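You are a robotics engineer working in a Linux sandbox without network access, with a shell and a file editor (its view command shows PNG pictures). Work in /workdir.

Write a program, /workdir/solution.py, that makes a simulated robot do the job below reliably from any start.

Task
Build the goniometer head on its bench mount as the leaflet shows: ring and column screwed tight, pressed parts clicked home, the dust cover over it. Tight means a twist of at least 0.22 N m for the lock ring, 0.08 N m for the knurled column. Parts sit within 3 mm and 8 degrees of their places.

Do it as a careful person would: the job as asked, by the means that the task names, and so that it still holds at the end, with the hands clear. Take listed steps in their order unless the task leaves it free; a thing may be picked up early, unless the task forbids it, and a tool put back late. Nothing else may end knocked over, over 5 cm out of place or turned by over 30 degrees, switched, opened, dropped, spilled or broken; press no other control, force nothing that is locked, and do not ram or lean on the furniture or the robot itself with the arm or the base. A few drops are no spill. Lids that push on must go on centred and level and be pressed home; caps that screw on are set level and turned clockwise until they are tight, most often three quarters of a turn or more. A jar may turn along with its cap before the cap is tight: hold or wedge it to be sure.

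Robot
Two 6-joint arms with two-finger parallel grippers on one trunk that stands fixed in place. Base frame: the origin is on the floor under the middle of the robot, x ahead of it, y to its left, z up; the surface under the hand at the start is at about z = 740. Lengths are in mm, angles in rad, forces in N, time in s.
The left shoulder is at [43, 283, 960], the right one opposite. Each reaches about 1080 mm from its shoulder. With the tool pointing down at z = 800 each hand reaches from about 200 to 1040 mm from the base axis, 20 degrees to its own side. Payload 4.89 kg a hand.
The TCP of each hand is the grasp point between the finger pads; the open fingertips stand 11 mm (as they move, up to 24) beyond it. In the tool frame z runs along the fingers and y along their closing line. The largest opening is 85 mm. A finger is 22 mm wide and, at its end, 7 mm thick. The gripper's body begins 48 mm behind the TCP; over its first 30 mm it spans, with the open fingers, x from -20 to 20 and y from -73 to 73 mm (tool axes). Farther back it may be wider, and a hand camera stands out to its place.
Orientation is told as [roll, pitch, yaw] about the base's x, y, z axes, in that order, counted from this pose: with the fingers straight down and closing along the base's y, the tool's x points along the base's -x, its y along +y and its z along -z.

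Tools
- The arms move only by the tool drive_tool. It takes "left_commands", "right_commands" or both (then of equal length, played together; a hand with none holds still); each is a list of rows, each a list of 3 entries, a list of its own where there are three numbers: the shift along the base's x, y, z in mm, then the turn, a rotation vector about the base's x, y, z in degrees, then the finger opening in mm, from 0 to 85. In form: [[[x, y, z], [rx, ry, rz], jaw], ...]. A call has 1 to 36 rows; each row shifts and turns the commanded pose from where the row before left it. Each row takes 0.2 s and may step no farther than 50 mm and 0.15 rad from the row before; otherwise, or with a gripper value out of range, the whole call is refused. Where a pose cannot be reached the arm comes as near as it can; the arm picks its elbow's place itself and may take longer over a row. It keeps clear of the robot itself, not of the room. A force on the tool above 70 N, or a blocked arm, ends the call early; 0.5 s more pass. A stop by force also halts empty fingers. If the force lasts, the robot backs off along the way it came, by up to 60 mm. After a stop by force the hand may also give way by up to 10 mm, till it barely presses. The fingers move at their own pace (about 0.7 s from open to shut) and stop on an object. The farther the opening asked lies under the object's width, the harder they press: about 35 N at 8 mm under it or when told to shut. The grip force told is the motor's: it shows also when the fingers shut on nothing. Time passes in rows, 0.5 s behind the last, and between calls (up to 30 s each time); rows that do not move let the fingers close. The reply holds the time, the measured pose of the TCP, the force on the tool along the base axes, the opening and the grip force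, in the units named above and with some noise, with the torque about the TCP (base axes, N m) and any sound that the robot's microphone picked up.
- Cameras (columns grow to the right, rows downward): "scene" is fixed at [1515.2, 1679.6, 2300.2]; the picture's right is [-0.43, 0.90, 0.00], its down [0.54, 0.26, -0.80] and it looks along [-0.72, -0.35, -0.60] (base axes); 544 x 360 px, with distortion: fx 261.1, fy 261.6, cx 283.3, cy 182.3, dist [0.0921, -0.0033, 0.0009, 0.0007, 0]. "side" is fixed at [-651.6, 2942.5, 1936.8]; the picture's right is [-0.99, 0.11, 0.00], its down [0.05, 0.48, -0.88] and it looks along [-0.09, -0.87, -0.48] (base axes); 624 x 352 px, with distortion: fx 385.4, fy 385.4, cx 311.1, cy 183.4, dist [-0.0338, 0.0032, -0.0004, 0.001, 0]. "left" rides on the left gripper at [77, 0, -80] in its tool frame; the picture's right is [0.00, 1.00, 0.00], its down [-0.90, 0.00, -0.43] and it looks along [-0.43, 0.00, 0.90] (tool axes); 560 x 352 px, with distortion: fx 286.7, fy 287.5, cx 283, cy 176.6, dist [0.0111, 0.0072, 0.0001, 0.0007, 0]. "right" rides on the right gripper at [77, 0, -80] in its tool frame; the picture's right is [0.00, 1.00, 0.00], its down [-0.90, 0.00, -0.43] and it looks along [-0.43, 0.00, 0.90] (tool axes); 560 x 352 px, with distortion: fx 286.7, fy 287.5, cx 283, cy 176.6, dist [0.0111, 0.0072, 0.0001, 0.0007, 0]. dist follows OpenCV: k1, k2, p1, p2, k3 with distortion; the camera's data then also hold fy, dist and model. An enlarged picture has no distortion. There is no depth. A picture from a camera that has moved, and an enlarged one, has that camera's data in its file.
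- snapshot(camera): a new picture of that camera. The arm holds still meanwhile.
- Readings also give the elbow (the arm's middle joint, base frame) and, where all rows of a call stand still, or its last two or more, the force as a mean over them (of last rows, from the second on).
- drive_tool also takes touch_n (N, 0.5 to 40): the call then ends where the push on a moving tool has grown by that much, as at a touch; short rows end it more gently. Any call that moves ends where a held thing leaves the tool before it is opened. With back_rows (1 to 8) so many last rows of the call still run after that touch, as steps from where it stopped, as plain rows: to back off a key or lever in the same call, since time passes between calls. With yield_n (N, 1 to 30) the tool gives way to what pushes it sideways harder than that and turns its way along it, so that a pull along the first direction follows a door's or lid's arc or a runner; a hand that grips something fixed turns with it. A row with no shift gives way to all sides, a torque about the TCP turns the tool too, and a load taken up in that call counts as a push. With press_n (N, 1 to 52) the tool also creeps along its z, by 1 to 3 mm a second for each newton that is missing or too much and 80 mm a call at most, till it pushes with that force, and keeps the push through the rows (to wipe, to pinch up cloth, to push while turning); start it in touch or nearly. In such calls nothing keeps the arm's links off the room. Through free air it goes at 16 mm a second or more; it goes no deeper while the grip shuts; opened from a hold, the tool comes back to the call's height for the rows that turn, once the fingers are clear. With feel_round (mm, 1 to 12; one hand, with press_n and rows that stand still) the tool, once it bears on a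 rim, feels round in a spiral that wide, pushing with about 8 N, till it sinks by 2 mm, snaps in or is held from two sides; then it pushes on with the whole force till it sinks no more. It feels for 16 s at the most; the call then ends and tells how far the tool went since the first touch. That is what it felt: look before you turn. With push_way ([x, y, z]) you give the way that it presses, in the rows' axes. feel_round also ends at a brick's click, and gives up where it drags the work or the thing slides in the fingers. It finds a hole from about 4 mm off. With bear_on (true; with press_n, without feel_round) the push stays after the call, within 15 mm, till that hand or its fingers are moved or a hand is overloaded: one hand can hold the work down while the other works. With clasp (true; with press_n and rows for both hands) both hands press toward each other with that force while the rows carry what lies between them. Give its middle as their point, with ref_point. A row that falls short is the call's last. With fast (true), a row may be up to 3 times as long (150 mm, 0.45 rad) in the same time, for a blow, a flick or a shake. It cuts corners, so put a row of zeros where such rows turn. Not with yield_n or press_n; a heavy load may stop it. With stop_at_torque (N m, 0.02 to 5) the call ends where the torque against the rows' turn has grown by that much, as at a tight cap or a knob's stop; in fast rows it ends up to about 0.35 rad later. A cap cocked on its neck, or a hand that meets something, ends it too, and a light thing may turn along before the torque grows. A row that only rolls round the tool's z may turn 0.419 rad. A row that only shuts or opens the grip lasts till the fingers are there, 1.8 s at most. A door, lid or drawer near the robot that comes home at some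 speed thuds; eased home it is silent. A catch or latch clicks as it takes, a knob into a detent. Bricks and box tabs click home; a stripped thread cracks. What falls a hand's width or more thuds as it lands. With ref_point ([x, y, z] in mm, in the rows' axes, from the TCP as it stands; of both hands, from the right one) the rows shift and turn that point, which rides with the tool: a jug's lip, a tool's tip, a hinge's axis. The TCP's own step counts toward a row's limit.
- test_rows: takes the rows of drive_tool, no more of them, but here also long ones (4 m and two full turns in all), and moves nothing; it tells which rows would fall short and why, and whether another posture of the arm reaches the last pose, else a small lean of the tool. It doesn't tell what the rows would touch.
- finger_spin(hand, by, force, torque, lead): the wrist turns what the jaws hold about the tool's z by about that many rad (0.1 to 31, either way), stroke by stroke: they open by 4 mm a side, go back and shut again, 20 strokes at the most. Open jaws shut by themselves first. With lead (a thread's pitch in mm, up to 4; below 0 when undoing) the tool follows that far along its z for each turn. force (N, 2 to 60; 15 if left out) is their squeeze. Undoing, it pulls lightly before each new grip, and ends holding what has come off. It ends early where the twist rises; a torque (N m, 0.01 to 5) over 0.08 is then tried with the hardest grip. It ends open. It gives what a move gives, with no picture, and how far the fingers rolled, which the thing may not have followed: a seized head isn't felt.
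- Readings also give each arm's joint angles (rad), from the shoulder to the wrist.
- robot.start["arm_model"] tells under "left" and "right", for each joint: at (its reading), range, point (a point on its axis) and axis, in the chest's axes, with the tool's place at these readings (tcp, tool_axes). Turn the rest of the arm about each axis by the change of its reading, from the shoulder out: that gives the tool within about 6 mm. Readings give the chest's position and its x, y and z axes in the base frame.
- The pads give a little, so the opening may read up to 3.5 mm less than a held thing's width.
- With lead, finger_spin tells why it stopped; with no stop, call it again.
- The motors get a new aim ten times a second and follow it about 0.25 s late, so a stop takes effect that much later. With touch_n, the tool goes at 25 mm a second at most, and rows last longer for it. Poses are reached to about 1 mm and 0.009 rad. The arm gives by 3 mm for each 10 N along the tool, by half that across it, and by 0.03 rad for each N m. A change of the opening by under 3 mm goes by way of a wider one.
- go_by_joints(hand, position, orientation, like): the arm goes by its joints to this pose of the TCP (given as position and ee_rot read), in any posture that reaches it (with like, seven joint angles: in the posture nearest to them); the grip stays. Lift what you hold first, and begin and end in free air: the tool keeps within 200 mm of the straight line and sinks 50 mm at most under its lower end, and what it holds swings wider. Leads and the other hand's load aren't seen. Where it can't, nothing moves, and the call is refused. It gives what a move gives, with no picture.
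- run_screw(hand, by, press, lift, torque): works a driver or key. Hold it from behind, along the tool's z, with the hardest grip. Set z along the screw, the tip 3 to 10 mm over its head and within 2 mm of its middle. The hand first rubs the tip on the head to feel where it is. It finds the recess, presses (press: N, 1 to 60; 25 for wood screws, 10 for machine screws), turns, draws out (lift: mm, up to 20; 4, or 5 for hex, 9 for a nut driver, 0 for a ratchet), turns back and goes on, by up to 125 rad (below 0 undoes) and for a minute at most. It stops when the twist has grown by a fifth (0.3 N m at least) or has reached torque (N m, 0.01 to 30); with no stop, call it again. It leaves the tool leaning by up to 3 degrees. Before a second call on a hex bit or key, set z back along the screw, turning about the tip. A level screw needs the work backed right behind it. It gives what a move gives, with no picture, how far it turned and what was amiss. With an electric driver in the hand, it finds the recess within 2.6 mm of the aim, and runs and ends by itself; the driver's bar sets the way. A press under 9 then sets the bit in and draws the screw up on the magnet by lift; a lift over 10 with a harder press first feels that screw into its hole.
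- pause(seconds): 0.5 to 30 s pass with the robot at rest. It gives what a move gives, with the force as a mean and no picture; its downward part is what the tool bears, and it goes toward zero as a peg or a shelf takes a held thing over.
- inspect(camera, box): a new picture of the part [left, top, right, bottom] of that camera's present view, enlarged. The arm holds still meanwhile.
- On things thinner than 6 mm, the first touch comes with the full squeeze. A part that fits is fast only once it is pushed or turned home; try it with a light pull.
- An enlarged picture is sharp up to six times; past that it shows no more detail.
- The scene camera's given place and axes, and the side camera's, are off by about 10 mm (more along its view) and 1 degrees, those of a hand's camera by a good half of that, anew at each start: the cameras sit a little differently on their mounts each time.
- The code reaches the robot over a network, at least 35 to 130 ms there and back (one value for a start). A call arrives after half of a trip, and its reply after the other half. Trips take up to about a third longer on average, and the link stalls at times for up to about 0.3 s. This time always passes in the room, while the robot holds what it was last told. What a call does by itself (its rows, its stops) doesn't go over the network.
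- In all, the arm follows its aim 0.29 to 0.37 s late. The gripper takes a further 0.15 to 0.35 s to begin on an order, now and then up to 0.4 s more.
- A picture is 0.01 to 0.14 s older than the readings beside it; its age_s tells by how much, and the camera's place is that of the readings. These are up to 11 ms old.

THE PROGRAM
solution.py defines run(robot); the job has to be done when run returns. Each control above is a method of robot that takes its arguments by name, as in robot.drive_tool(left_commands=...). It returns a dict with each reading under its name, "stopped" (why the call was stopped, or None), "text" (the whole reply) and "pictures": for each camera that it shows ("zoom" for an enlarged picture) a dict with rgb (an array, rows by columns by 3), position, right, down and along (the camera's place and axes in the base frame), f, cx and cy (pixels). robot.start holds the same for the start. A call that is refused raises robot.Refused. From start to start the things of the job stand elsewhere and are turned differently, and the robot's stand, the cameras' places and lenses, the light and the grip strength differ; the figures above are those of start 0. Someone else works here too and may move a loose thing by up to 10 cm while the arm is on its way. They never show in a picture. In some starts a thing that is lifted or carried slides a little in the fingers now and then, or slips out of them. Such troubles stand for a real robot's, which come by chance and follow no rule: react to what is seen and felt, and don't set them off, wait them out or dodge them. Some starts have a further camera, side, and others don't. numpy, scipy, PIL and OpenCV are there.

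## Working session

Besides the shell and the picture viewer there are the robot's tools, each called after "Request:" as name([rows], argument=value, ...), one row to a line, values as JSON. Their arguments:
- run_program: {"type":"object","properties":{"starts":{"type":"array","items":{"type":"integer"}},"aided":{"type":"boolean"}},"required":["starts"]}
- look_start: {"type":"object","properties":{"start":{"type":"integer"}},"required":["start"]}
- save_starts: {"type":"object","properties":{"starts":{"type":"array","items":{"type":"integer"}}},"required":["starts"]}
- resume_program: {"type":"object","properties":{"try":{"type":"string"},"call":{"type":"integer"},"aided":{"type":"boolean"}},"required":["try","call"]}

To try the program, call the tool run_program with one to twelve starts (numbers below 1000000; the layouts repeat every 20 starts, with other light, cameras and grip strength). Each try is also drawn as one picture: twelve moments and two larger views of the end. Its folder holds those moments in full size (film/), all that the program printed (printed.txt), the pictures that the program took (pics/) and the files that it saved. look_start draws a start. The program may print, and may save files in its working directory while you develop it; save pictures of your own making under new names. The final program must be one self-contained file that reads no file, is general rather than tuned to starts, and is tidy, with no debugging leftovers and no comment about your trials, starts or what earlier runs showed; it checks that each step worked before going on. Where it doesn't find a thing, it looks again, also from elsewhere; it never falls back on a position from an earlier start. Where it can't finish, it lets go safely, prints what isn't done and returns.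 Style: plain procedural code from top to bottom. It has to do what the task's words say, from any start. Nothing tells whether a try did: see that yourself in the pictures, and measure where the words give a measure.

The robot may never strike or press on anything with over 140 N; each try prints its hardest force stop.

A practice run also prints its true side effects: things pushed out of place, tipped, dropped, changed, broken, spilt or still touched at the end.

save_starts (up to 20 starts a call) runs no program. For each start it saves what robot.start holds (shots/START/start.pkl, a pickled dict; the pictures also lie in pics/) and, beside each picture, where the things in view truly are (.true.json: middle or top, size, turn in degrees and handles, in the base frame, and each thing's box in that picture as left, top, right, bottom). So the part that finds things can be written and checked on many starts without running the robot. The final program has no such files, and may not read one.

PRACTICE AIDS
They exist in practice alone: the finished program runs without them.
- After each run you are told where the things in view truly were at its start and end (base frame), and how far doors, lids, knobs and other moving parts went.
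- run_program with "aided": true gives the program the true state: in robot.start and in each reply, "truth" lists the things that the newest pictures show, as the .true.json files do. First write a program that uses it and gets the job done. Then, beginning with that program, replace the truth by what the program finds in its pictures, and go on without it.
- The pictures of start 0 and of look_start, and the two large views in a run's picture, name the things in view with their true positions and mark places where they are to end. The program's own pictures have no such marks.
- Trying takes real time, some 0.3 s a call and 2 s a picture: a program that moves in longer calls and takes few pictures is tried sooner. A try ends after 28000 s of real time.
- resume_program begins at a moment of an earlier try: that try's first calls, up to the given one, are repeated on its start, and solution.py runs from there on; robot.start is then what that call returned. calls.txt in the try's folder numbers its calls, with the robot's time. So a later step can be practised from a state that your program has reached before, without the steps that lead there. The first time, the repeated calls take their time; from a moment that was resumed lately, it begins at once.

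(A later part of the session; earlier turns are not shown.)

```bash
cd /workdir && grep -v "pic " /tmp/smoke/log.txt | sed -n 25,125p | cut -c1-150
```

```text
@fit_on base t39 call 50
 @identify base [721.0 39.0 748.0] y-177.0 t0.0
  #51 t43 r20 d[-190.0 -390.0 227.0] r[0 0 -120] j85  > [430.0 -420.0 1060.0]  F[1.2 -0.1 0.3] Mz-0.02 op85.0/0 
  #52 t46 l16 d[231.0 -471.0 -70.0] r[0 0 0] j85  > [661.0 -51.0 990.0]  F[0.3 -0.7 0.0] Mz-0.02 op85.0/0 
  #54 t48 l8 d[90.0 120.0 0.0] r[0 0 -0] j85  > [751.0 69.0 990.0]  F[0.3 -0.7 0.0] Mz-0.02 op85.0/0 
 =identify base [721.0 39.0 748.0] y-177.0 t0.0  cpu0
 @plan base
 =plan left w26+12 tip[0.0 0.0 8.0] yaw-177/0 lean0/0 cpu0
 @pick base
  #56 t54 l31 d[-30.0 -30.0 -170.3] r[0 0 -177] j38  > [721.0 39.0 819.7]  F[0.3 -0.7 0.0] Mz0.00 op38.0/0 
  ~ [0.8, 0.8]
  #58 t55 l4 d[0.0 0.0 -26.0] r[0 0 0] j38  > [721.0 39.0 793.7]  F[0.3 -0.7 0.0] Mz0.00 op38.0/0 
  #59 t56 l6 d[0.0 0.0 -14.0] r[0 0 0] j38 touch_n=4 > [721.0 39.0 779.7]  F[0.3 -0.7 0.0] Mz0.00 op38.0/0 
  #60 t56 l1 d[0.0 0.0 0.0] r[0 0 0] j0  > [721.0 39.0 779.7]  F[0.3 -0.7 0.0] Mz0.00 op26.0/0 
  ~ [0.8, 0.8]
  #62 t57 l5 d[0.0 0.0 24.0] r[0 0 0] j0  > [721.0 39.0 803.7]  F[0.3 -0.7 0.0] Mz0.00 op26.0/0 
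 =pick True held [0.0 0.0 31.7] [0.0 0.0 0.0]  cpu0
 @insert 
  #63 t63 l30 d[-68.0 -69.0 33.0] r[0 0 177] j0  > [653.0 -30.0 836.7] P[33.0 0.0 25.0] F[0.3 -0.7 0.0] Mz0.00 op26.0/0 
  @check_load 
  ~ [0.8, 0.8, 0.8, 0.8]
  =check_load held [0.0 0.0 31.7] [0.0 0.0 0.0]  cpu0
  @measure_head 
  ~ [0.8]
  =measure_head mount [620.0 -30.0 748.0] y0.0 t0.0  cpu0
  #66 t64 l4 d[-33.0 -0.0 0.0] r[0 0 -0] j0  > [620.0 -30.0 836.7] P[0.0 0.0 25.0] F[0.3 -0.7 0.0] Mz0.00 op26.0/0 
  #67 t65 l5 d[0.0 0.0 -16.0] r[0 0 0] j0  > [620.0 -30.0 820.7] P[0.0 0.0 9.0] F[0.3 -0.7 0.0] Mz0.00 op26.0/0 
  #68 t67 l8 d[0.0 0.0 -10.2] r[0 0 0] j0 touch_n=3 > [620.0 -30.0 810.5] P[0.0 0.0 -1.2] F[0.3 -0.7 0.0] Mz0.00 op26.0/0 
  @check_load 
  ~ [0.8, 0.8, 0.8, 0.8]
  =check_load held [0.0 0.0 31.7] [0.0 0.0 0.0]  cpu0
 =insert True cpu0
 #70 t67 l1 d[0.0 0.0 0.0] r[0 0 0] j33  > [620.0 -30.0 810.5]  F[0.3 -0.7 0.0] Mz0.00 op33.0/0 
 #71 t68 l5 d[0.0 0.0 24.0] r[0 0 0] j33  > [620.0 -30.0 834.5]  F[0.3 -0.7 0.0] Mz0.00 op33.0/0 
 @where_on_head 
  #72 t69 l5 d[-10.0 0.0 20.5] r[0 0 0] j85  > [610.0 -30.0 855.0]  F[0.3 -0.7 0.0] Mz0.00 op85.0/0 
  @measure_head 
  ~ [0.8]
  =measure_head mount [620.0 -30.0 748.0] y0.0 t0.0  cpu0
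 ~ [0.8, 0.8, 0.8, 0.8, 0.8]
 =where_on_head [0.0 0.0 0.0] truth:  cpu0
=fit_on True cpu1
@fit_on ring t69 call 73
 @identify ring [715.0 265.0 748.0] y79.0 t0.0
  #74 t72 l13 d[45.0 205.0 135.0] r[0 0 0] j85  > [655.0 175.0 990.0]  F[0.3 -0.7 0.0] Mz0.00 op85.0/0 
  #76 t73 l8 d[90.0 120.0 0.0] r[0 0 0] j85  > [745.0 295.0 990.0]  F[0.3 -0.7 0.0] Mz0.00 op85.0/0 
 =identify ring [715.0 265.0 748.0] y79.0 t0.0  cpu0
 @plan ring
 =plan left w50+12 tip[0.0 0.0 4.5] yaw3/0 lean0/0 cpu0
 @pick ring
  #78 t75 l11 d[-30.0 -30.0 -176.8] r[0 0 4] j62  > [715.0 265.0 813.2]  F[0.3 -0.7 0.0] Mz0.00 op62.0/0 
  ~ [0.8, 0.8]
  #80 t76 l4 d[0.0 0.0 -26.0] r[0 0 0] j62  > [715.0 265.0 787.2]  F[0.3 -0.7 0.0] Mz0.00 op62.0/0 
  #81 t77 l6 d[0.0 0.0 -14.0] r[0 0 0] j62 touch_n=4 > [715.0 265.0 773.2]  F[0.3 -0.7 0.0] Mz0.00 op62.0/0 
  #82 t78 l1 d[0.0 0.0 0.0] r[0 0 0] j0  > [715.0 265.0 773.2]  F[0.3 -0.7 0.0] Mz0.00 op50.0/0 
  ~ [0.8, 0.8]
  #84 t79 l5 d[0.0 0.0 24.0] r[0 0 0] j0  > [715.0 265.0 797.2]  F[0.3 -0.7 0.0] Mz0.00 op50.0/0 
 =pick True held [0.0 0.0 25.2] [0.0 0.0 0.0]  cpu0
 @insert 
  #85 t83 l20 d[-55.0 -295.0 50.0] r[0 0 -4] j0  > [660.0 -30.0 847.2]  F[0.3 -0.7 0.0] Mz0.00 op50.0/0 
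  @check_load 
  ~ [0.8, 0.8, 0.8, 0.8]
  =check_load held [0.0 0.0 25.2] [0.0 0.0 0.0]  cpu0
  @measure_head 
  ~ [0.8, 0.8]
  =measure_head mount [620.0 -30.0 748.0] y0.0 t0.0  | base [620.0 -30.0 780.0] y0.0 t0.0  cpu0
  #88 t83 l4 d[-40.0 0.0 0.0] r[0 0 -0] j0  > [620.0 -30.0 847.2] P[0.0 0.0 48.0] F[0.3 -0.7 0.0] Mz0.00 op50.0/0 
  #89 t85 l6 d[0.0 0.0 -27.0] r[0 0 0] j0  > [620.0 -30.0 820.2] P[0.0 0.0 21.0] F[0.3 -0.7 0.0] Mz0.00 op50.0/0 
  #90 t87 l12 d[0.0 0.0 -18.2] r[0 0 0] j0 touch_n=3 > [620.0 -30.0 802.0] P[0.0 0.0 2.8] F[0.3 -0.7 0.0] Mz0.00 op50.0/0 
  @check_load 
  ~ [0.8, 0.8, 0.8, 0.8]
  =check_load held [0.0 0.0 25.2] [0.0 0.0 0.0]  cpu0
 =insert True cpu0
 #92 t87 l1 d[0.0 0.0 0.0] r[0 0 0] j57  > [620.0 -30.0 802.0]  F[0.3 -0.7 0.0] Mz0.00 op57.0/0 
 #93 t88 l5 d[0.0 0.0 24.0] r[0 0 0] j57  > [620.0 -30.0 826.0]  F[0.3 -0.7 0.0] Mz0.00 op57.0/0 
 @where_on_head 
  #94 t88 l1 d[0.0 0.0 4.0] r[0 0 0] j57  > [620.0 -30.0 830.0]  F[0.3 -0.7 0.0] Mz0.00 op57.0/0 
  #95 t89 l5 d[-10.0 0.0 25.0] r[0 0 0] j85  > [610.0 -30.0 855.0]  F[0.3 -0.7 0.0] Mz0.00 op85.0/0 
  @measure_head 
  ~ [0.8, 0.8]
  =measure_head mount [620.0 -30.0 748.0] y0.0 t0.0  | base [620.0 -30.0 780.0] y0.0 t0.0  cpu0
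 ~ [0.8, 0.8, 0.8, 0.8, 0.8]
 =where_on_head [0.0 0.0 0.0] truth:  cpu0
 @screw_tight 
  #97 t90 l2 d[10.0 -0.0 -21.8] r[0 0 0] j60  > [620.0 -30.0 833.2]  F[0.3 -0.7 0.0] Mz0.00 op60.0/0 
  #98 t92 l9 d[0.0 0.0 -30.0] r[0 0 0] j60 touch_n=4 > [620.0 -30.0 803.2]  F[0.3 -0.7 0.0] Mz0.00 op60.0/0 
  #99 t92 l1 d[0.0 0.0 0.0] r[0 0 0] j58  > [620.0 -30.0 803.2]  F[0.3 -0.7 0.0] Mz0.00 op58.0/0 
  #100 t93 l6 d[0.0 0.0 0.0] r[0 0 137] j58  > [620.0 -30.0 803.2]  F[0.3 -0.7 0.0] Mz0.00 op58.0/0 
  #101 t94 l3 d[0.0 0.0 0.0] r[0 0 0] j58  > [620.0 -30.0 803.2]  F[0.3 -0.7 0.0] Mz0.00 op58.0/0 
  #102 t94 l1 d[0.0 0.0 0.0] r[0 0 0] j0  > [620.0 -30.0 803.2]  F[0.3 -0.7 0.0] Mz0.00 op50.0/0 
  #103 t97 l14 d[0.0 0.0 -0.9] r[0 0 -327] j0 stop_at_torque=0.18 > [620.0 -30.0 802.3]  F[0.3 -0.7 0.0] Mz0.00 op50.0/0 
  #104 t97 l1 d[0.0 0.0 0.0] r[0 0 -0] j58  > [620.0 -30.0 802.3]  F[0.3 -0.7 0.0] Mz0.00 op58.0/0 
  #105 t100 l14 d[0.0 0.0 0.0] r[0 0 327] j58  > [620.0 -30.0 802.3]  F[0.3 -0.7 0.0] Mz0.00 op58.0/0 
  #106 t100 l3 d[0.0 0.0 -0.0] r[0 0 -0] j58  > [620.0 -30.0 802.3]  F[0.3 -0.7 0.0] Mz0.00 op58.0/0 
  #107 t100 l1 d[0.0 0.0 0.0] r[0 0 -0] j0  > [620.0 -30.0 802.3]  F[0.3 -0.7 0.0] Mz0.00 op50.0/0 
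  #108 t103 l14 d[0.0 0.0 -0.9] r[0 0 -327] j0 stop_at_torque=0.18 > [620.0 -30.0 801.4]  F[0.3 -0.7 0.0] Mz0.00 op50.0/0 
  #109 t103 l1 d[0.0 0.0 0.0] r[0 0 0] j58  > [620.0 -30.0 801.4]  F[0.3 -0.7 0.0] Mz0.00 op58.0/0 
  #110 t106 l14 d[0.0 0.0 0.0] r[0 0 327] j58  > [620.0 -30.0 801.4]  F[0.3 -0.7 0.0] Mz0.00 op58.0/0 
  #111 t107 l3 d[0.0 0.0 -0.0] r[0 0 0] j58  > [620.0 -30.0 801.4]  F[0.3 -0.7 0.0] Mz0.00 op58.0/0 
  #112 t107 l1 d[0.0 0.0 0.0] r[0 0 0] j0  > [620.0 -30.0 801.4]  F[0.3 -0.7 0.0] Mz0.00 op50.0/0 
  #113 t110 l14 d[0.0 0.0 -0.9] r[0 0 -327] j0 stop_at_torque=0.18 > [620.0 -30.0 800.5]  F[0.3 -0.7 0.0] Mz0.00 op50.0/0 
```

Request:
run_program(starts=[19,22,25,30], aided=true)

```text
start 19: the program ran to its end; ended at 486 s after 245 calls; force stops 0; side effects: none; picture: runs/015_start19/film.png
truly, at the start (base frame, mm): head base middle [721.0, 39.0, 763.0], turned 93.0 degrees; lower slide middle [512.0, 219.0, 757.0], turned 134.0 degrees; upper slide middle [591.0, -132.0, 758.0], turned 153.0 degrees; orange sample pin middle [570.0, -280.0, 771.0], turned -90.0 degrees; dust cover middle [728.0, -172.0, 828.0], turned 118.0 degrees; lock ring middle [715.0, 265.0, 756.0], turned -11.0 degrees; rail plate middle [625.0, 187.0, 755.0], turned 146.0 degrees; stop pin middle [494.0, -105.0, 755.0], turned -75.0 degrees; stop pin middle [542.0, -96.0, 763.0], turned -38.0 degrees; knurled column middle [690.0, -292.0, 763.0], turned 30.0 degrees; pin cup middle [768.0, -53.0, 755.0], turned 123.0 degrees; bench mount middle [620.0, -30.0, 767.0], turned -90.0 degrees; goniometer head board middle [640.0, -30.0, 752.0], turned -90.0 degrees; goniometer head leaflet middle [904.0, -48.0, 873.0], turned -92.0 degrees
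truly, at the end (base frame, mm): head base middle [719.0, 40.0, 763.0], turned 94.0 degrees; lower slide middle [512.0, 219.0, 757.0], turned 134.0 degrees; upper slide middle [591.0, -132.0, 758.0], turned 153.0 degrees; orange sample pin middle [570.0, -280.0, 771.0], turned -90.0 degrees; dust cover middle [728.0, -172.0, 828.0], turned 118.0 degrees; lock ring middle [715.0, 265.0, 756.0], turned -11.0 degrees; rail plate middle [625.0, 187.0, 755.0], turned 146.0 degrees; stop pin middle [494.0, -105.0, 755.0], turned -75.0 degrees; stop pin middle [542.0, -96.0, 763.0], turned -38.0 degrees; knurled column middle [690.0, -292.0, 763.0], turned 30.0 degrees; pin cup middle [768.0, -53.0, 755.0], turned 123.0 degrees; goniometer head leaflet middle [904.0, -48.0, 873.0], turned -92.0 degrees; bench mount middle [619.0, -30.0, 767.0], turned -90.0 degrees; goniometer head board middle [640.0, -30.0, 752.0], turned -90.0 degrees
base: it would not go home
base: it would not go home
Not done: base, ring, rail, lower, pin1, upper, pin2, column, cup, sample, cover

start 22: the program ran to its end; ended at 1553 s after 828 calls; force stops 0; side effects: none; picture: runs/015_start22/film.png
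truly, at the start (base frame, mm): head base middle [708.0, -108.0, 763.0], turned 56.0 degrees; lower slide middle [615.0, 127.0, 757.0], turned -90.0 degrees; upper slide middle [568.0, 62.0, 758.0], turned -40.0 degrees; orange sample pin middle [520.0, -280.0, 771.0], turned -90.0 degrees; dust cover middle [663.0, -249.0, 828.0], turned -105.0 degrees; lock ring middle [469.0, 36.0, 756.0], turned 0.0 degrees; rail plate middle [711.0, 18.0, 755.0], turned 159.0 degrees; stop pin middle [475.0, -88.0, 763.0], turned 144.0 degrees; knurled column middle [754.0, -370.0, 755.0], turned 166.0 degrees; pin cup middle [650.0, 77.0, 755.0], turned 1.0 degrees; bench mount middle [570.0, -30.0, 767.0], turned -90.0 degrees; goniometer head board middle [590.0, -30.0, 752.0], turned -90.0 degrees; goniometer head leaflet middle [857.0, -86.0, 873.0], turned -90.0 degrees
truly, at the end (base frame, mm): head base middle [710.0, -109.0, 763.0], turned 58.0 degrees; lower slide middle [615.0, 127.0, 757.0], turned -90.0 degrees; upper slide middle [568.0, 62.0, 758.0], turned -40.0 degrees; dust cover middle [663.0, -249.0, 828.0], turned -105.0 degrees; lock ring middle [469.0, 36.0, 756.0], turned 0.0 degrees; rail plate middle [711.0, 17.0, 755.0], turned 159.0 degrees; knurled column middle [754.0, -370.0, 755.0], turned 166.0 degrees; pin cup middle [650.0, 77.0, 755.0], turned 1.0 degrees; goniometer head leaflet middle [857.0, -86.0, 873.0], turned -90.0 degrees; bench mount middle [566.0, -35.0, 767.0], turned -88.0 degrees; goniometer head board middle [590.0, -30.0, 752.0], turned -90.0 degrees; laundry basket middle [435.0, 725.0, 785.0], turned 0.0 degrees; teal t-shirt middle [329.0, 722.0, 764.0]; red t-shirt middle [541.0, 728.0, 764.0]
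base: it would not go home
base: it would not go home
base: it would not go home
base: it would not go home
base: it would not go home
base: it would not go home
base: it would not go home
base: it would not go home
base: it would not go home
Not done: base, ring, rail, lower, pin1, upper, pin2, column, cup, sample, cover

start 25: the program ran to its end; ended at 1507 s after 963 calls; force stops 0; side effects: none; picture: runs/015_start25/film.png
truly, at the start (base frame, mm): head base middle [604.0, -155.0, 763.0], turned -88.0 degrees; lower slide middle [555.0, 192.0, 757.0], turned -112.0 degrees; upper slide middle [738.0, 268.0, 758.0], turned 137.0 degrees; orange sample pin middle [570.0, -280.0, 771.0], turned -90.0 degrees; dust cover middle [719.0, -255.0, 828.0], turned -109.0 degrees; lock ring middle [744.0, 15.0, 756.0], turned 38.0 degrees; rail plate middle [478.0, -80.0, 747.0], turned -10.0 degrees; stop pin middle [721.0, 135.0, 763.0], turned 86.0 degrees; stop pin middle [699.0, -117.0, 763.0], turned 119.0 degrees; knurled column middle [681.0, -153.0, 763.0], turned 69.0 degrees; pin cup middle [432.0, -136.0, 747.0], turned -104.0 degrees; bench mount middle [620.0, -30.0, 767.0], turned -90.0 degrees; goniometer head board middle [640.0, -30.0, 752.0], turned -90.0 degrees; goniometer head leaflet middle [893.0, -45.0, 873.0], turned -89.0 degrees
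truly, at the end (base frame, mm): head base middle [622.0, -36.0, 795.0], turned -97.0 degrees; lower slide middle [618.0, -35.0, 821.0], turned -99.0 degrees; upper slide middle [622.0, -36.0, 833.0], turned -99.0 degrees; orange sample pin middle [439.0, -240.0, 751.0], turned -86.0 degrees; dust cover middle [719.0, -256.0, 828.0], turned -109.0 degrees; lock ring middle [622.0, -36.0, 782.0], turned 7.0 degrees; rail plate middle [623.0, -32.0, 811.0], turned -97.0 degrees; stop pin middle [625.0, -14.0, 820.0], turned 1.0 degrees; stop pin middle [601.0, -32.0, 832.0], turned 97.0 degrees; knurled column middle [622.0, -36.0, 850.0], turned 102.0 degrees; bench mount middle [622.0, -36.0, 767.0], turned -99.0 degrees; goniometer head board middle [640.0, -31.0, 752.0], turned -90.0 degrees
truly, parts that move: brown carton front bottom flap turns from 90 (shut) to 0 (open) degrees: 0 at the start, 0 to 0 on the way, 0 at the end; brown carton left bottom flap turns from 90 (shut) to 0 (open) degrees: 0 at the start, 0 to 0 on the way, 0 at the end
rail: it is not where it was
lower: it would not go home
lower: it would not go home
lower: it would not go home
Stopped: LookupError('sample')
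Not done: sample, cover

start 30: the program ran to its end; ended at 208 s after 107 calls; force stops 0; side effects: none; picture: runs/015_start30/film.png
truly, at the start (base frame, mm): head base middle [780.0, 88.0, 763.0], turned -110.0 degrees; lower slide middle [683.0, 273.0, 757.0], turned -121.0 degrees; upper slide middle [670.0, -121.0, 758.0], turned 163.0 degrees; orange sample pin middle [620.0, -230.0, 771.0], turned -90.0 degrees; dust cover middle [536.0, -150.0, 825.0], turned 24.0 degrees; lock ring middle [520.0, 125.0, 748.0], turned -44.0 degrees; rail plate middle [544.0, 293.0, 747.0], turned -90.0 degrees; stop pin middle [760.0, 211.0, 763.0], turned -47.0 degrees; stop pin middle [679.0, -329.0, 755.0], turned -44.0 degrees; knurled column middle [579.0, -315.0, 755.0], turned 158.0 degrees; pin cup middle [725.0, -95.0, 755.0], turned -147.0 degrees; bench mount middle [670.0, 20.0, 767.0], turned -90.0 degrees; goniometer head board middle [690.0, 20.0, 752.0], turned -90.0 degrees
truly, at the end (base frame, mm): head base middle [780.0, 84.0, 763.0], turned -109.0 degrees; lower slide middle [683.0, 273.0, 757.0], turned -121.0 degrees; upper slide middle [670.0, -121.0, 758.0], turned 163.0 degrees; orange sample pin middle [620.0, -230.0, 771.0], turned -90.0 degrees; dust cover middle [536.0, -150.0, 825.0], turned 24.0 degrees; lock ring middle [520.0, 125.0, 748.0], turned -44.0 degrees; rail plate middle [544.0, 293.0, 747.0], turned -90.0 degrees; stop pin middle [760.0, 211.0, 763.0], turned -47.0 degrees; stop pin middle [679.0, -329.0, 755.0], turned -44.0 degrees; knurled column middle [579.0, -315.0, 755.0], turned 158.0 degrees; pin cup middle [725.0, -95.0, 755.0], turned -147.0 degrees; goniometer head leaflet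 middle [950.0, -16.0, 873.0], turned -87.0 degrees; bench mount middle [670.0, 20.0, 767.0], turned -90.0 degrees; goniometer head board middle [690.0, 20.0, 752.0], turned -90.0 degrees
truly, parts that move: brown carton back top flap turns from 90 (shut) to 0 (open) degrees: 0 at the start, 0 to 0 on the way, 0 at the end
Not done: base, ring, rail, lower, pin1, upper, pin2, column, cup, sample, cover
```

```bash
cd /workdir; grep -v "pic " runs/015_start19/log.txt | sed -n 5,100p | cut -c1-210
```

```text
 #14 t10 r10 d[-250.0 0.0 0.0] r[0 0 0] j85  > [438.0 -201.1 1059.0]  F[0.0 0.6 -0.3] Mz-0.05 op85.2/0 right joints allow a turn about the tool's z of: [2.793, -3.142]
 @calibrate_camera left
  #25 t21 r6 d[-7.0 -220.0 0.0] r[0 0 0] j85  > [431.4 -421.4 1059.0]  F[0.2 -0.3 0.3] Mz0.03 op85.2/0 right joints allow a turn about the tool's z of: [3.316, -2.618]
  #26 t23 l8 d[101.2 -106.0 -58.9] r[0 0 0] j85  > [537.3 94.1 1000.9]  F[0.9 0.1 0.2] Mz0.01 op85.1/0 left joints allow a turn about the tool's z of: [3.316, -2.618]
  #28 t26 l8 d[100.0 -130.0 0.0] r[0 0 0] j85  > [637.2 -34.2 1002.5]  F[0.1 0.6 -0.7] Mz0.00 op85.1/0 left joints allow a turn about the tool's z of: [3.491, -2.443]
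  #30 t28 l7 d[-10.0 -130.0 0.0] r[0 0 0] j85  > [628.7 -164.3 1000.0]  F[-0.4 0.6 -0.1] Mz0.02 op85.1/0 left joints allow a turn about the tool's z of: [3.665, -2.269]
  #32 t31 l12 d[0.0 130.0 -155.0] r[0 0 60] j85  > [627.8 -36.9 847.2]  F[-0.1 0.2 -0.4] Mz0.01 op85.1/0 left joints allow a turn about the tool's z of: [4.538, -1.396]
  #34 t36 l18 d[0.0 -0.0 -20.0] r[0 0 -90] j85  > [628.2 -36.3 826.1]  F[-0.6 -0.3 -0.4] Mz-0.02 op85.1/0 left joints allow a turn about the tool's z of: [2.967, -2.967]
  #36 t41 l20 d[0.0 0.0 0.0] r[0 0 -90] j85  > [628.6 -36.3 826.8]  F[0.1 -0.7 0.2] Mz-0.03 op85.1/0 left joints allow a turn about the tool's z of: [1.396, -4.538]
 =calibrate_camera True [2.6 -7.2 -2.2] [-0.04 0.11 0.36] mount [620.0 -30.2 741.1] y-0.1 t0.1 ERR[-0.0 -0.2 -6.9] dyaw-0.1 tilt0/0 cpu3
 @calibrate_camera right
  #38 t48 l20 d[-198.2 456.0 233.9] r[0 0 120] j85  > [428.7 418.9 1059.2]  F[1.5 -0.6 -0.2] Mz-0.02 op85.1/0 left joints allow a turn about the tool's z of: [2.618, -3.316]
  #39 t51 r11 d[100.0 259.8 -58.9] r[0 0 0] j85  > [529.1 -159.7 1002.9]  F[-1.0 0.1 -0.9] Mz0.00 op85.2/0 right joints allow a turn about the tool's z of: [2.793, -3.316]
  #41 t54 r8 d[100.0 130.0 0.0] r[0 0 0] j85  > [629.5 -29.0 1001.4]  F[-0.4 -0.1 0.3] Mz0.01 op85.2/0 right joints allow a turn about the tool's z of: [2.618, -3.316]
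  #43 t56 r7 d[-10.0 130.0 0.0] r[0 0 0] j85  > [622.1 101.2 1000.7]  F[0.3 0.9 -0.3] Mz0.03 op85.2/0 right joints allow a turn about the tool's z of: [2.443, -3.491]
  #45 t59 r12 d[0.0 -130.0 -155.0] r[0 0 -60] j85  > [620.2 -28.7 845.9]  F[0.6 0.2 -0.2] Mz-0.04 op85.2/0 right joints allow a turn about the tool's z of: [1.571, -4.363]
  #47 t64 r18 d[0.0 -0.0 -20.0] r[0 0 90] j85  > [620.8 -30.0 826.0]  F[1.1 0.8 0.0] Mz0.00 op85.2/0 right joints allow a turn about the tool's z of: [3.142, -2.793]
  #49 t68 r20 d[0.0 0.0 0.0] r[0 0 90] j85  > [620.0 -30.3 826.0]  F[0.2 -0.2 1.1] Mz0.04 op85.2/0 right joints allow a turn about the tool's z of: [4.712, -1.222]
 =calibrate_camera True [-0.7 1.0 1.3] [0.05 -0.21 -0.41] mount [619.9 -30.0 741.1] y-0.2 t0.1 ERR[-0.1 -0.0 -6.9] dyaw-0.2 tilt0/0 cpu3
=get_bearings True mount [619.9 -30.0 741.1] y-0.2 t0.1 leaflet [816.2 -44.9 732.9] y-1.7 t0.1 | cover [728.9 -171.1 740.3] y-0.0 t0.5  | sample [566.5 -277.6 760.0] y-6.3 t0.0  | lower [512.0 215.9 747.5] y-13
@fit_on base t68 call 50
 @identify base [720.5 39.8 748.0] y-7.9 t0.0
  #51 t103 r20 d[-190.0 -389.8 233.9] r[0 0 -120] j85  > [429.1 -419.5 1059.2]  F[0.2 0.1 0.7] Mz0.02 op85.2/0 right joints allow a turn about the tool's z of: [3.316, -2.618]
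  #52 t107 l16 d[230.5 -470.2 -70.0] r[0 0 0] j85  > [660.2 -50.6 989.5]  F[0.0 0.2 0.7] Mz-0.02 op85.1/0 left joints allow a turn about the tool's z of: [3.491, -2.443]
  #54 t110 l8 d[90.0 120.0 0.0] r[0 0 0] j85  > [750.3 68.8 989.7]  F[-0.6 -0.3 0.0] Mz0.01 op85.1/0 left joints allow a turn about the tool's z of: [3.316, -2.618]
 =identify base [720.3 38.6 748.0] y-173.8 t0.0 ERR[-0.7 -0.4 -0.0] dyaw3.2 tilt0/0 cpu5
 @plan base
 =plan left w26+12 tip[0.0 0.0 8.0] yaw-151/21 lean0/0 cpu0
 @pick base
  #56 t121 l27 d[-30.1 -31.2 -170.3] r[0 -0 -152] j38  > [721.9 39.8 821.3]  F[0.5 -0.1 0.0] Mz-0.03 op38.1/0 left joints allow a turn about the tool's z of: [0.698, -5.236]
 ~ [0.44, 0.43]
 =pick False  cpu1
 @plan base
 =plan left w26+12 tip[0.0 0.0 8.0] yaw-6/28 lean0/0 cpu0
 @pick base
  #58 t129 l31 d[0.8 0.9 -0.0] r[-0 0 145] j38  > [719.5 39.5 820.7]  F[0.2 0.2 -0.9] Mz0.01 op38.1/0 left joints allow a turn about the tool's z of: [3.142, -2.793]
 ~ [0.47, 0.48]
 =pick False  cpu1
 @plan base
 =plan left w26+12 tip[0.0 0.0 8.0] yaw-162/2 lean0/0 cpu0
 @pick base
  #60 t137 l32 d[-0.4 -0.5 -0.0] r[0 -0 -155] j38  > [718.9 40.9 820.0]  F[0.9 0.7 -0.3] Mz-0.01 op38.1/0 left joints allow a turn about the tool's z of: [0.524, -5.411]
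 ~ [0.43, 0.38]
 =pick False  cpu1
 @plan base
 =plan left w26+12 tip[0.0 0.0 8.0] yaw-28/4 lean0/0 cpu0
 @pick base
  #62 t145 l29 d[0.4 0.2 -0.0] r[-0 0 133] j38  > [720.9 38.6 820.5]  F[-1.3 0.4 -0.2] Mz0.00 op38.1/0 left joints allow a turn about the tool's z of: [2.793, -3.142]
 ~ [0.46, 0.45]
 =pick False  cpu1
 @plan base
 =plan left w26+12 tip[0.0 0.0 8.0] yaw2/-175 lean0/0 cpu0
 @pick base
  #64 t150 l16 d[-0.4 -0.1 -0.0] r[-0 0 31] j38  > [721.1 37.7 822.6]  F[-0.1 -0.1 0.0] Mz0.00 op38.1/0 left joints allow a turn about the tool's z of: [3.316, -2.618]
  ~ [0.46, 0.46]
  #66 t153 l4 d[-1.9 -0.3 -26.0] r[-0 0 4] j38  > [717.7 38.5 795.5]  F[-0.3 0.8 0.0] Mz-0.01 op38.1/0 left joints allow a turn about the tool's z of: [3.491, -2.443]
  #67 t154 l3 d[1.1 0.2 -1.8] r[-0 -0 0] j38  > [719.4 38.5 793.7]  F[0.7 0.1 -0.2] Mz-0.01 op38.1/0 left joints allow a turn about the tool's z of: [3.491, -2.443]
  #68 t156 l3 d[-0.4 0.1 0.0] r[-0 -0 0] j38  > [719.4 38.5 793.8]  F[-0.8 -0.5 1.4] Mz-0.01 op38.1/0 left joints allow a turn about the tool's z of: [3.491, -2.443]
  #69 t157 l3 d[-0.4 0.1 -0.0] r[-0 -0 0] j38  > [718.5 39.5 794.0]  F[0.5 -0.1 0.2] Mz0.02 op38.1/0 left joints allow a turn about the tool's z of: [3.491, -2.443]
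  #70 t158 l3 d[0.2 -0.6 -0.2] r[-0 -0 0] j38  > [718.5 38.3 792.7]  F[0.3 -0.1 -0.3] Mz-0.04 op38.1/0 left joints allow a turn about the tool's z of: [3.491, -2.443]
  #71 t160 l3 d[0.2 0.3 0.8] r[-0 -0 0] j38  > [719.1 39.0 793.0]  F[-0.1 1.0 0.7] Mz0.00 op38.1/0 left joints allow a turn about the tool's z of: [3.491, -2.443]
  #72 t161 l6 d[0.0 -0.0 -14.0] r[-0 -0 0] j38 touch_n=4 > [718.5 39.1 778.7]  F[0.6 -0.3 0.8] Mz0.01 op38.1/0 left joints allow a turn about the tool's z of: [3.491, -2.443]
  #73 t163 l1 d[0.0 0.0 0.0] r[-0 -0 0] j0  > [718.4 39.0 778.8]  F[-1.4 -0.8 0.7] Mz0.01 op25.9/30 left joints allow a turn about the tool's z of: [3.491, -2.443]
  ~ [0.51, 0.69]
  #75 t165 l5 d[0.0 0.0 24.0] r[-0 -0 0] j0  > [718.9 38.7 802.8]  F[0.2 0.3 -0.6] Mz-0.02 op25.9/30 left joints allow a turn about the tool's z of: [3.491, -2.443]
 =pick True held [0.1 0.3 30.8] [-0.1 -2.3 -1.5] ERR[-2.8 -0.1 -0.0] dyaw0.1 tilt2/0 cpu1
 @insert 
  #76 t172 l32 d[-133.4 -70.8 25.8] r[4 -2 -183] j0  > [584.7 -32.8 827.9] P[-34.0 -2.9 24.0] F[0.1 0.3 -1.1] Mz-0.01 op25.9/30 left joints allow a turn about the tool's z of: [0.349, -5.585]
  @check_load 
  ~ [0.75, 0.75, 0.76, 0.75]
  =check_load held [0.4 0.4 30.9] [-0.1 -0.8 -1.5] ERR[2.9 -0.0 0.1] dyaw-0.2 tilt1/2 cpu0
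  @measure_head 
  ~ [0.64]
  =measure_head mount [620.3 -29.8 741.1] y-0.2 t0.1 ERR[0.3 0.2 -6.9] dyaw-0.2 tilt0/0 cpu0
  #79 t175 l4 d[33.8 2.1 0.0] r[-0 1 0] j0  > [618.0 -31.2 829.8] P[-1.6 -1.4 25.9] F[-1.0 -0.2 -0.2] Mz0.00 op25.9/30 left joints allow a turn about the tool's z of: [0.349, -5.585]
  #80 t176 l4 d[0.0 0.0 -15.9] r[-0 0 0] j0  > [619.0 -30.7 816.3] P[-0.6 -1.0 12.4] F[-2.6 -0.4 7.0] Mz0.02 op25.9/30 left joints allow a turn about the tool's z of: [0.349, -5.585]
  #81 t178 l3 d[0.6 1.0 -3.4] r[-0 0 0] j0  > [619.0 -30.6 816.3] P[-0.4 -1.0 12.4] F[-3.1 -0.4 12.7] Mz0.00 op25.9/29 left joints allow a turn about the tool's z of: [0.349, -5.585]
  #82 t179 l3 d[0.4 1.0 -3.4] r[-0 0 0] j0  > [619.4 -30.5 816.2] P[-0.1 -1.0 12.3] F[-7.8 -0.8 20.3] Mz-0.01 op25.9/30 left joints allow a turn about the tool's z of: [0.349, -5.585]
  #83 t180 l3 d[0.1 1.0 -3.3] r[-0 0 0] j0  > [619.5 -30.4 815.4] P[0.0 -0.9 11.5] F[-8.5 -2.9 25.7] Mz0.02 op25.9/30 left joints allow a turn about the tool's z of: [0.349, -5.585]
  #84 t182 l3 d[-0.0 0.9 -2.5] r[-0 0 0] j0  > [619.6 -30.3 815.4] P[0.2 -0.9 11.5] F[-9.6 -4.2 30.7] Mz0.04 op25.9/30 left joints allow a turn about the tool's z of: [0.349, -5.585]
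  #85 t183 l3 d[-0.2 0.9 -2.5] r[-0 0 0] j0  > [619.5 -30.1 815.4] P[0.2 -0.8 11.5] F[-6.7 -6.7 32.6] Mz0.01 op25.9/30 left joints allow a turn about the tool's z of: [0.349, -5.585]
  #86 t184 l9 d[0.0 0.0 -12.7] r[-0 0 0] j0 touch_n=3 > [620.5 -30.0 815.5] P[1.2 -0.6 11.6] F[-1.7 0.1 1.5] Mz0.01 op25.9/29 TOUCH
  #87 t186 l8 d[0.0 0.0 0.0] r[-0 -0 -0] j0 press_n=6 > [620.5 -30.0 815.5] P[1.2 -0.7 11.6] F[-1.5 1.3 4.1] Mz0.04 op25.9/30 left joints allow a turn about the tool's z of: [0.349, -5.585]
  #88 t188 l3 d[-0.2 0.2 1.7] r[0 0 -0] j0  > [620.5 -30.0 815.5] P[1.2 -0.7 11.6] F[0.6 -1.5 0.8] Mz0.00 op25.9/30 left joints allow a turn about the tool's z of: [0.349, -5.585]
  @check_load 
  ~ [0.75, 0.75, 0.5, 0.74]
  =check_load held [0.1 0.3 30.1] [0.0 -2.3 -1.5] ERR[3.5 -0.4 0.4] dyaw0.7 tilt1/2 cpu0
  #90 t189 l1 d[0.0 0.0 -0.4] r[0 0 -0] j0  > [620.2 -29.8 815.5] P[0.8 -0.4 12.4] F[2.6 0.1 2.5] Mz-0.02 op25.9/29 left joints allow a turn about the tool's z of: [0.349, -5.585]
  #91 t192 l10 d[-34.3 -1.8 11.3] r[1 -1 -0] j0  > [585.6 -31.9 825.1] P[-33.4 -2.3 22.0] F[-0.4 -0.2 -1.0] Mz-0.01 op25.9/30 left joints allow a turn about the tool's z of: [0.349, -5.585]
  @check_load 
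  ~ [0.75, 0.75, 0.76, 0.75]
  =check_load held [0.1 0.4 30.1] [0.0 -0.2 -1.5] ERR[3.4 -0.2 -0.0] dyaw0.8 tilt2/3 cpu0
  @measure_head 
  ~ [0.57]
  =measure_head mount [620.6 -29.8 741.1] y-0.2 t0.1 ERR[0.6 0.2 -6.9] dyaw-0.2 tilt0/0 cpu0
  #94 t194 l4 d[34.3 2.0 0.0] r[-0 2 -0] j0  > [619.8 -29.3 825.6] P[-0.5 0.4 22.4] F[0.2 -0.3 -1.7] Mz0.04 op25.9/30 left joints allow a turn about the tool's z of: [0.349, -5.585]
```

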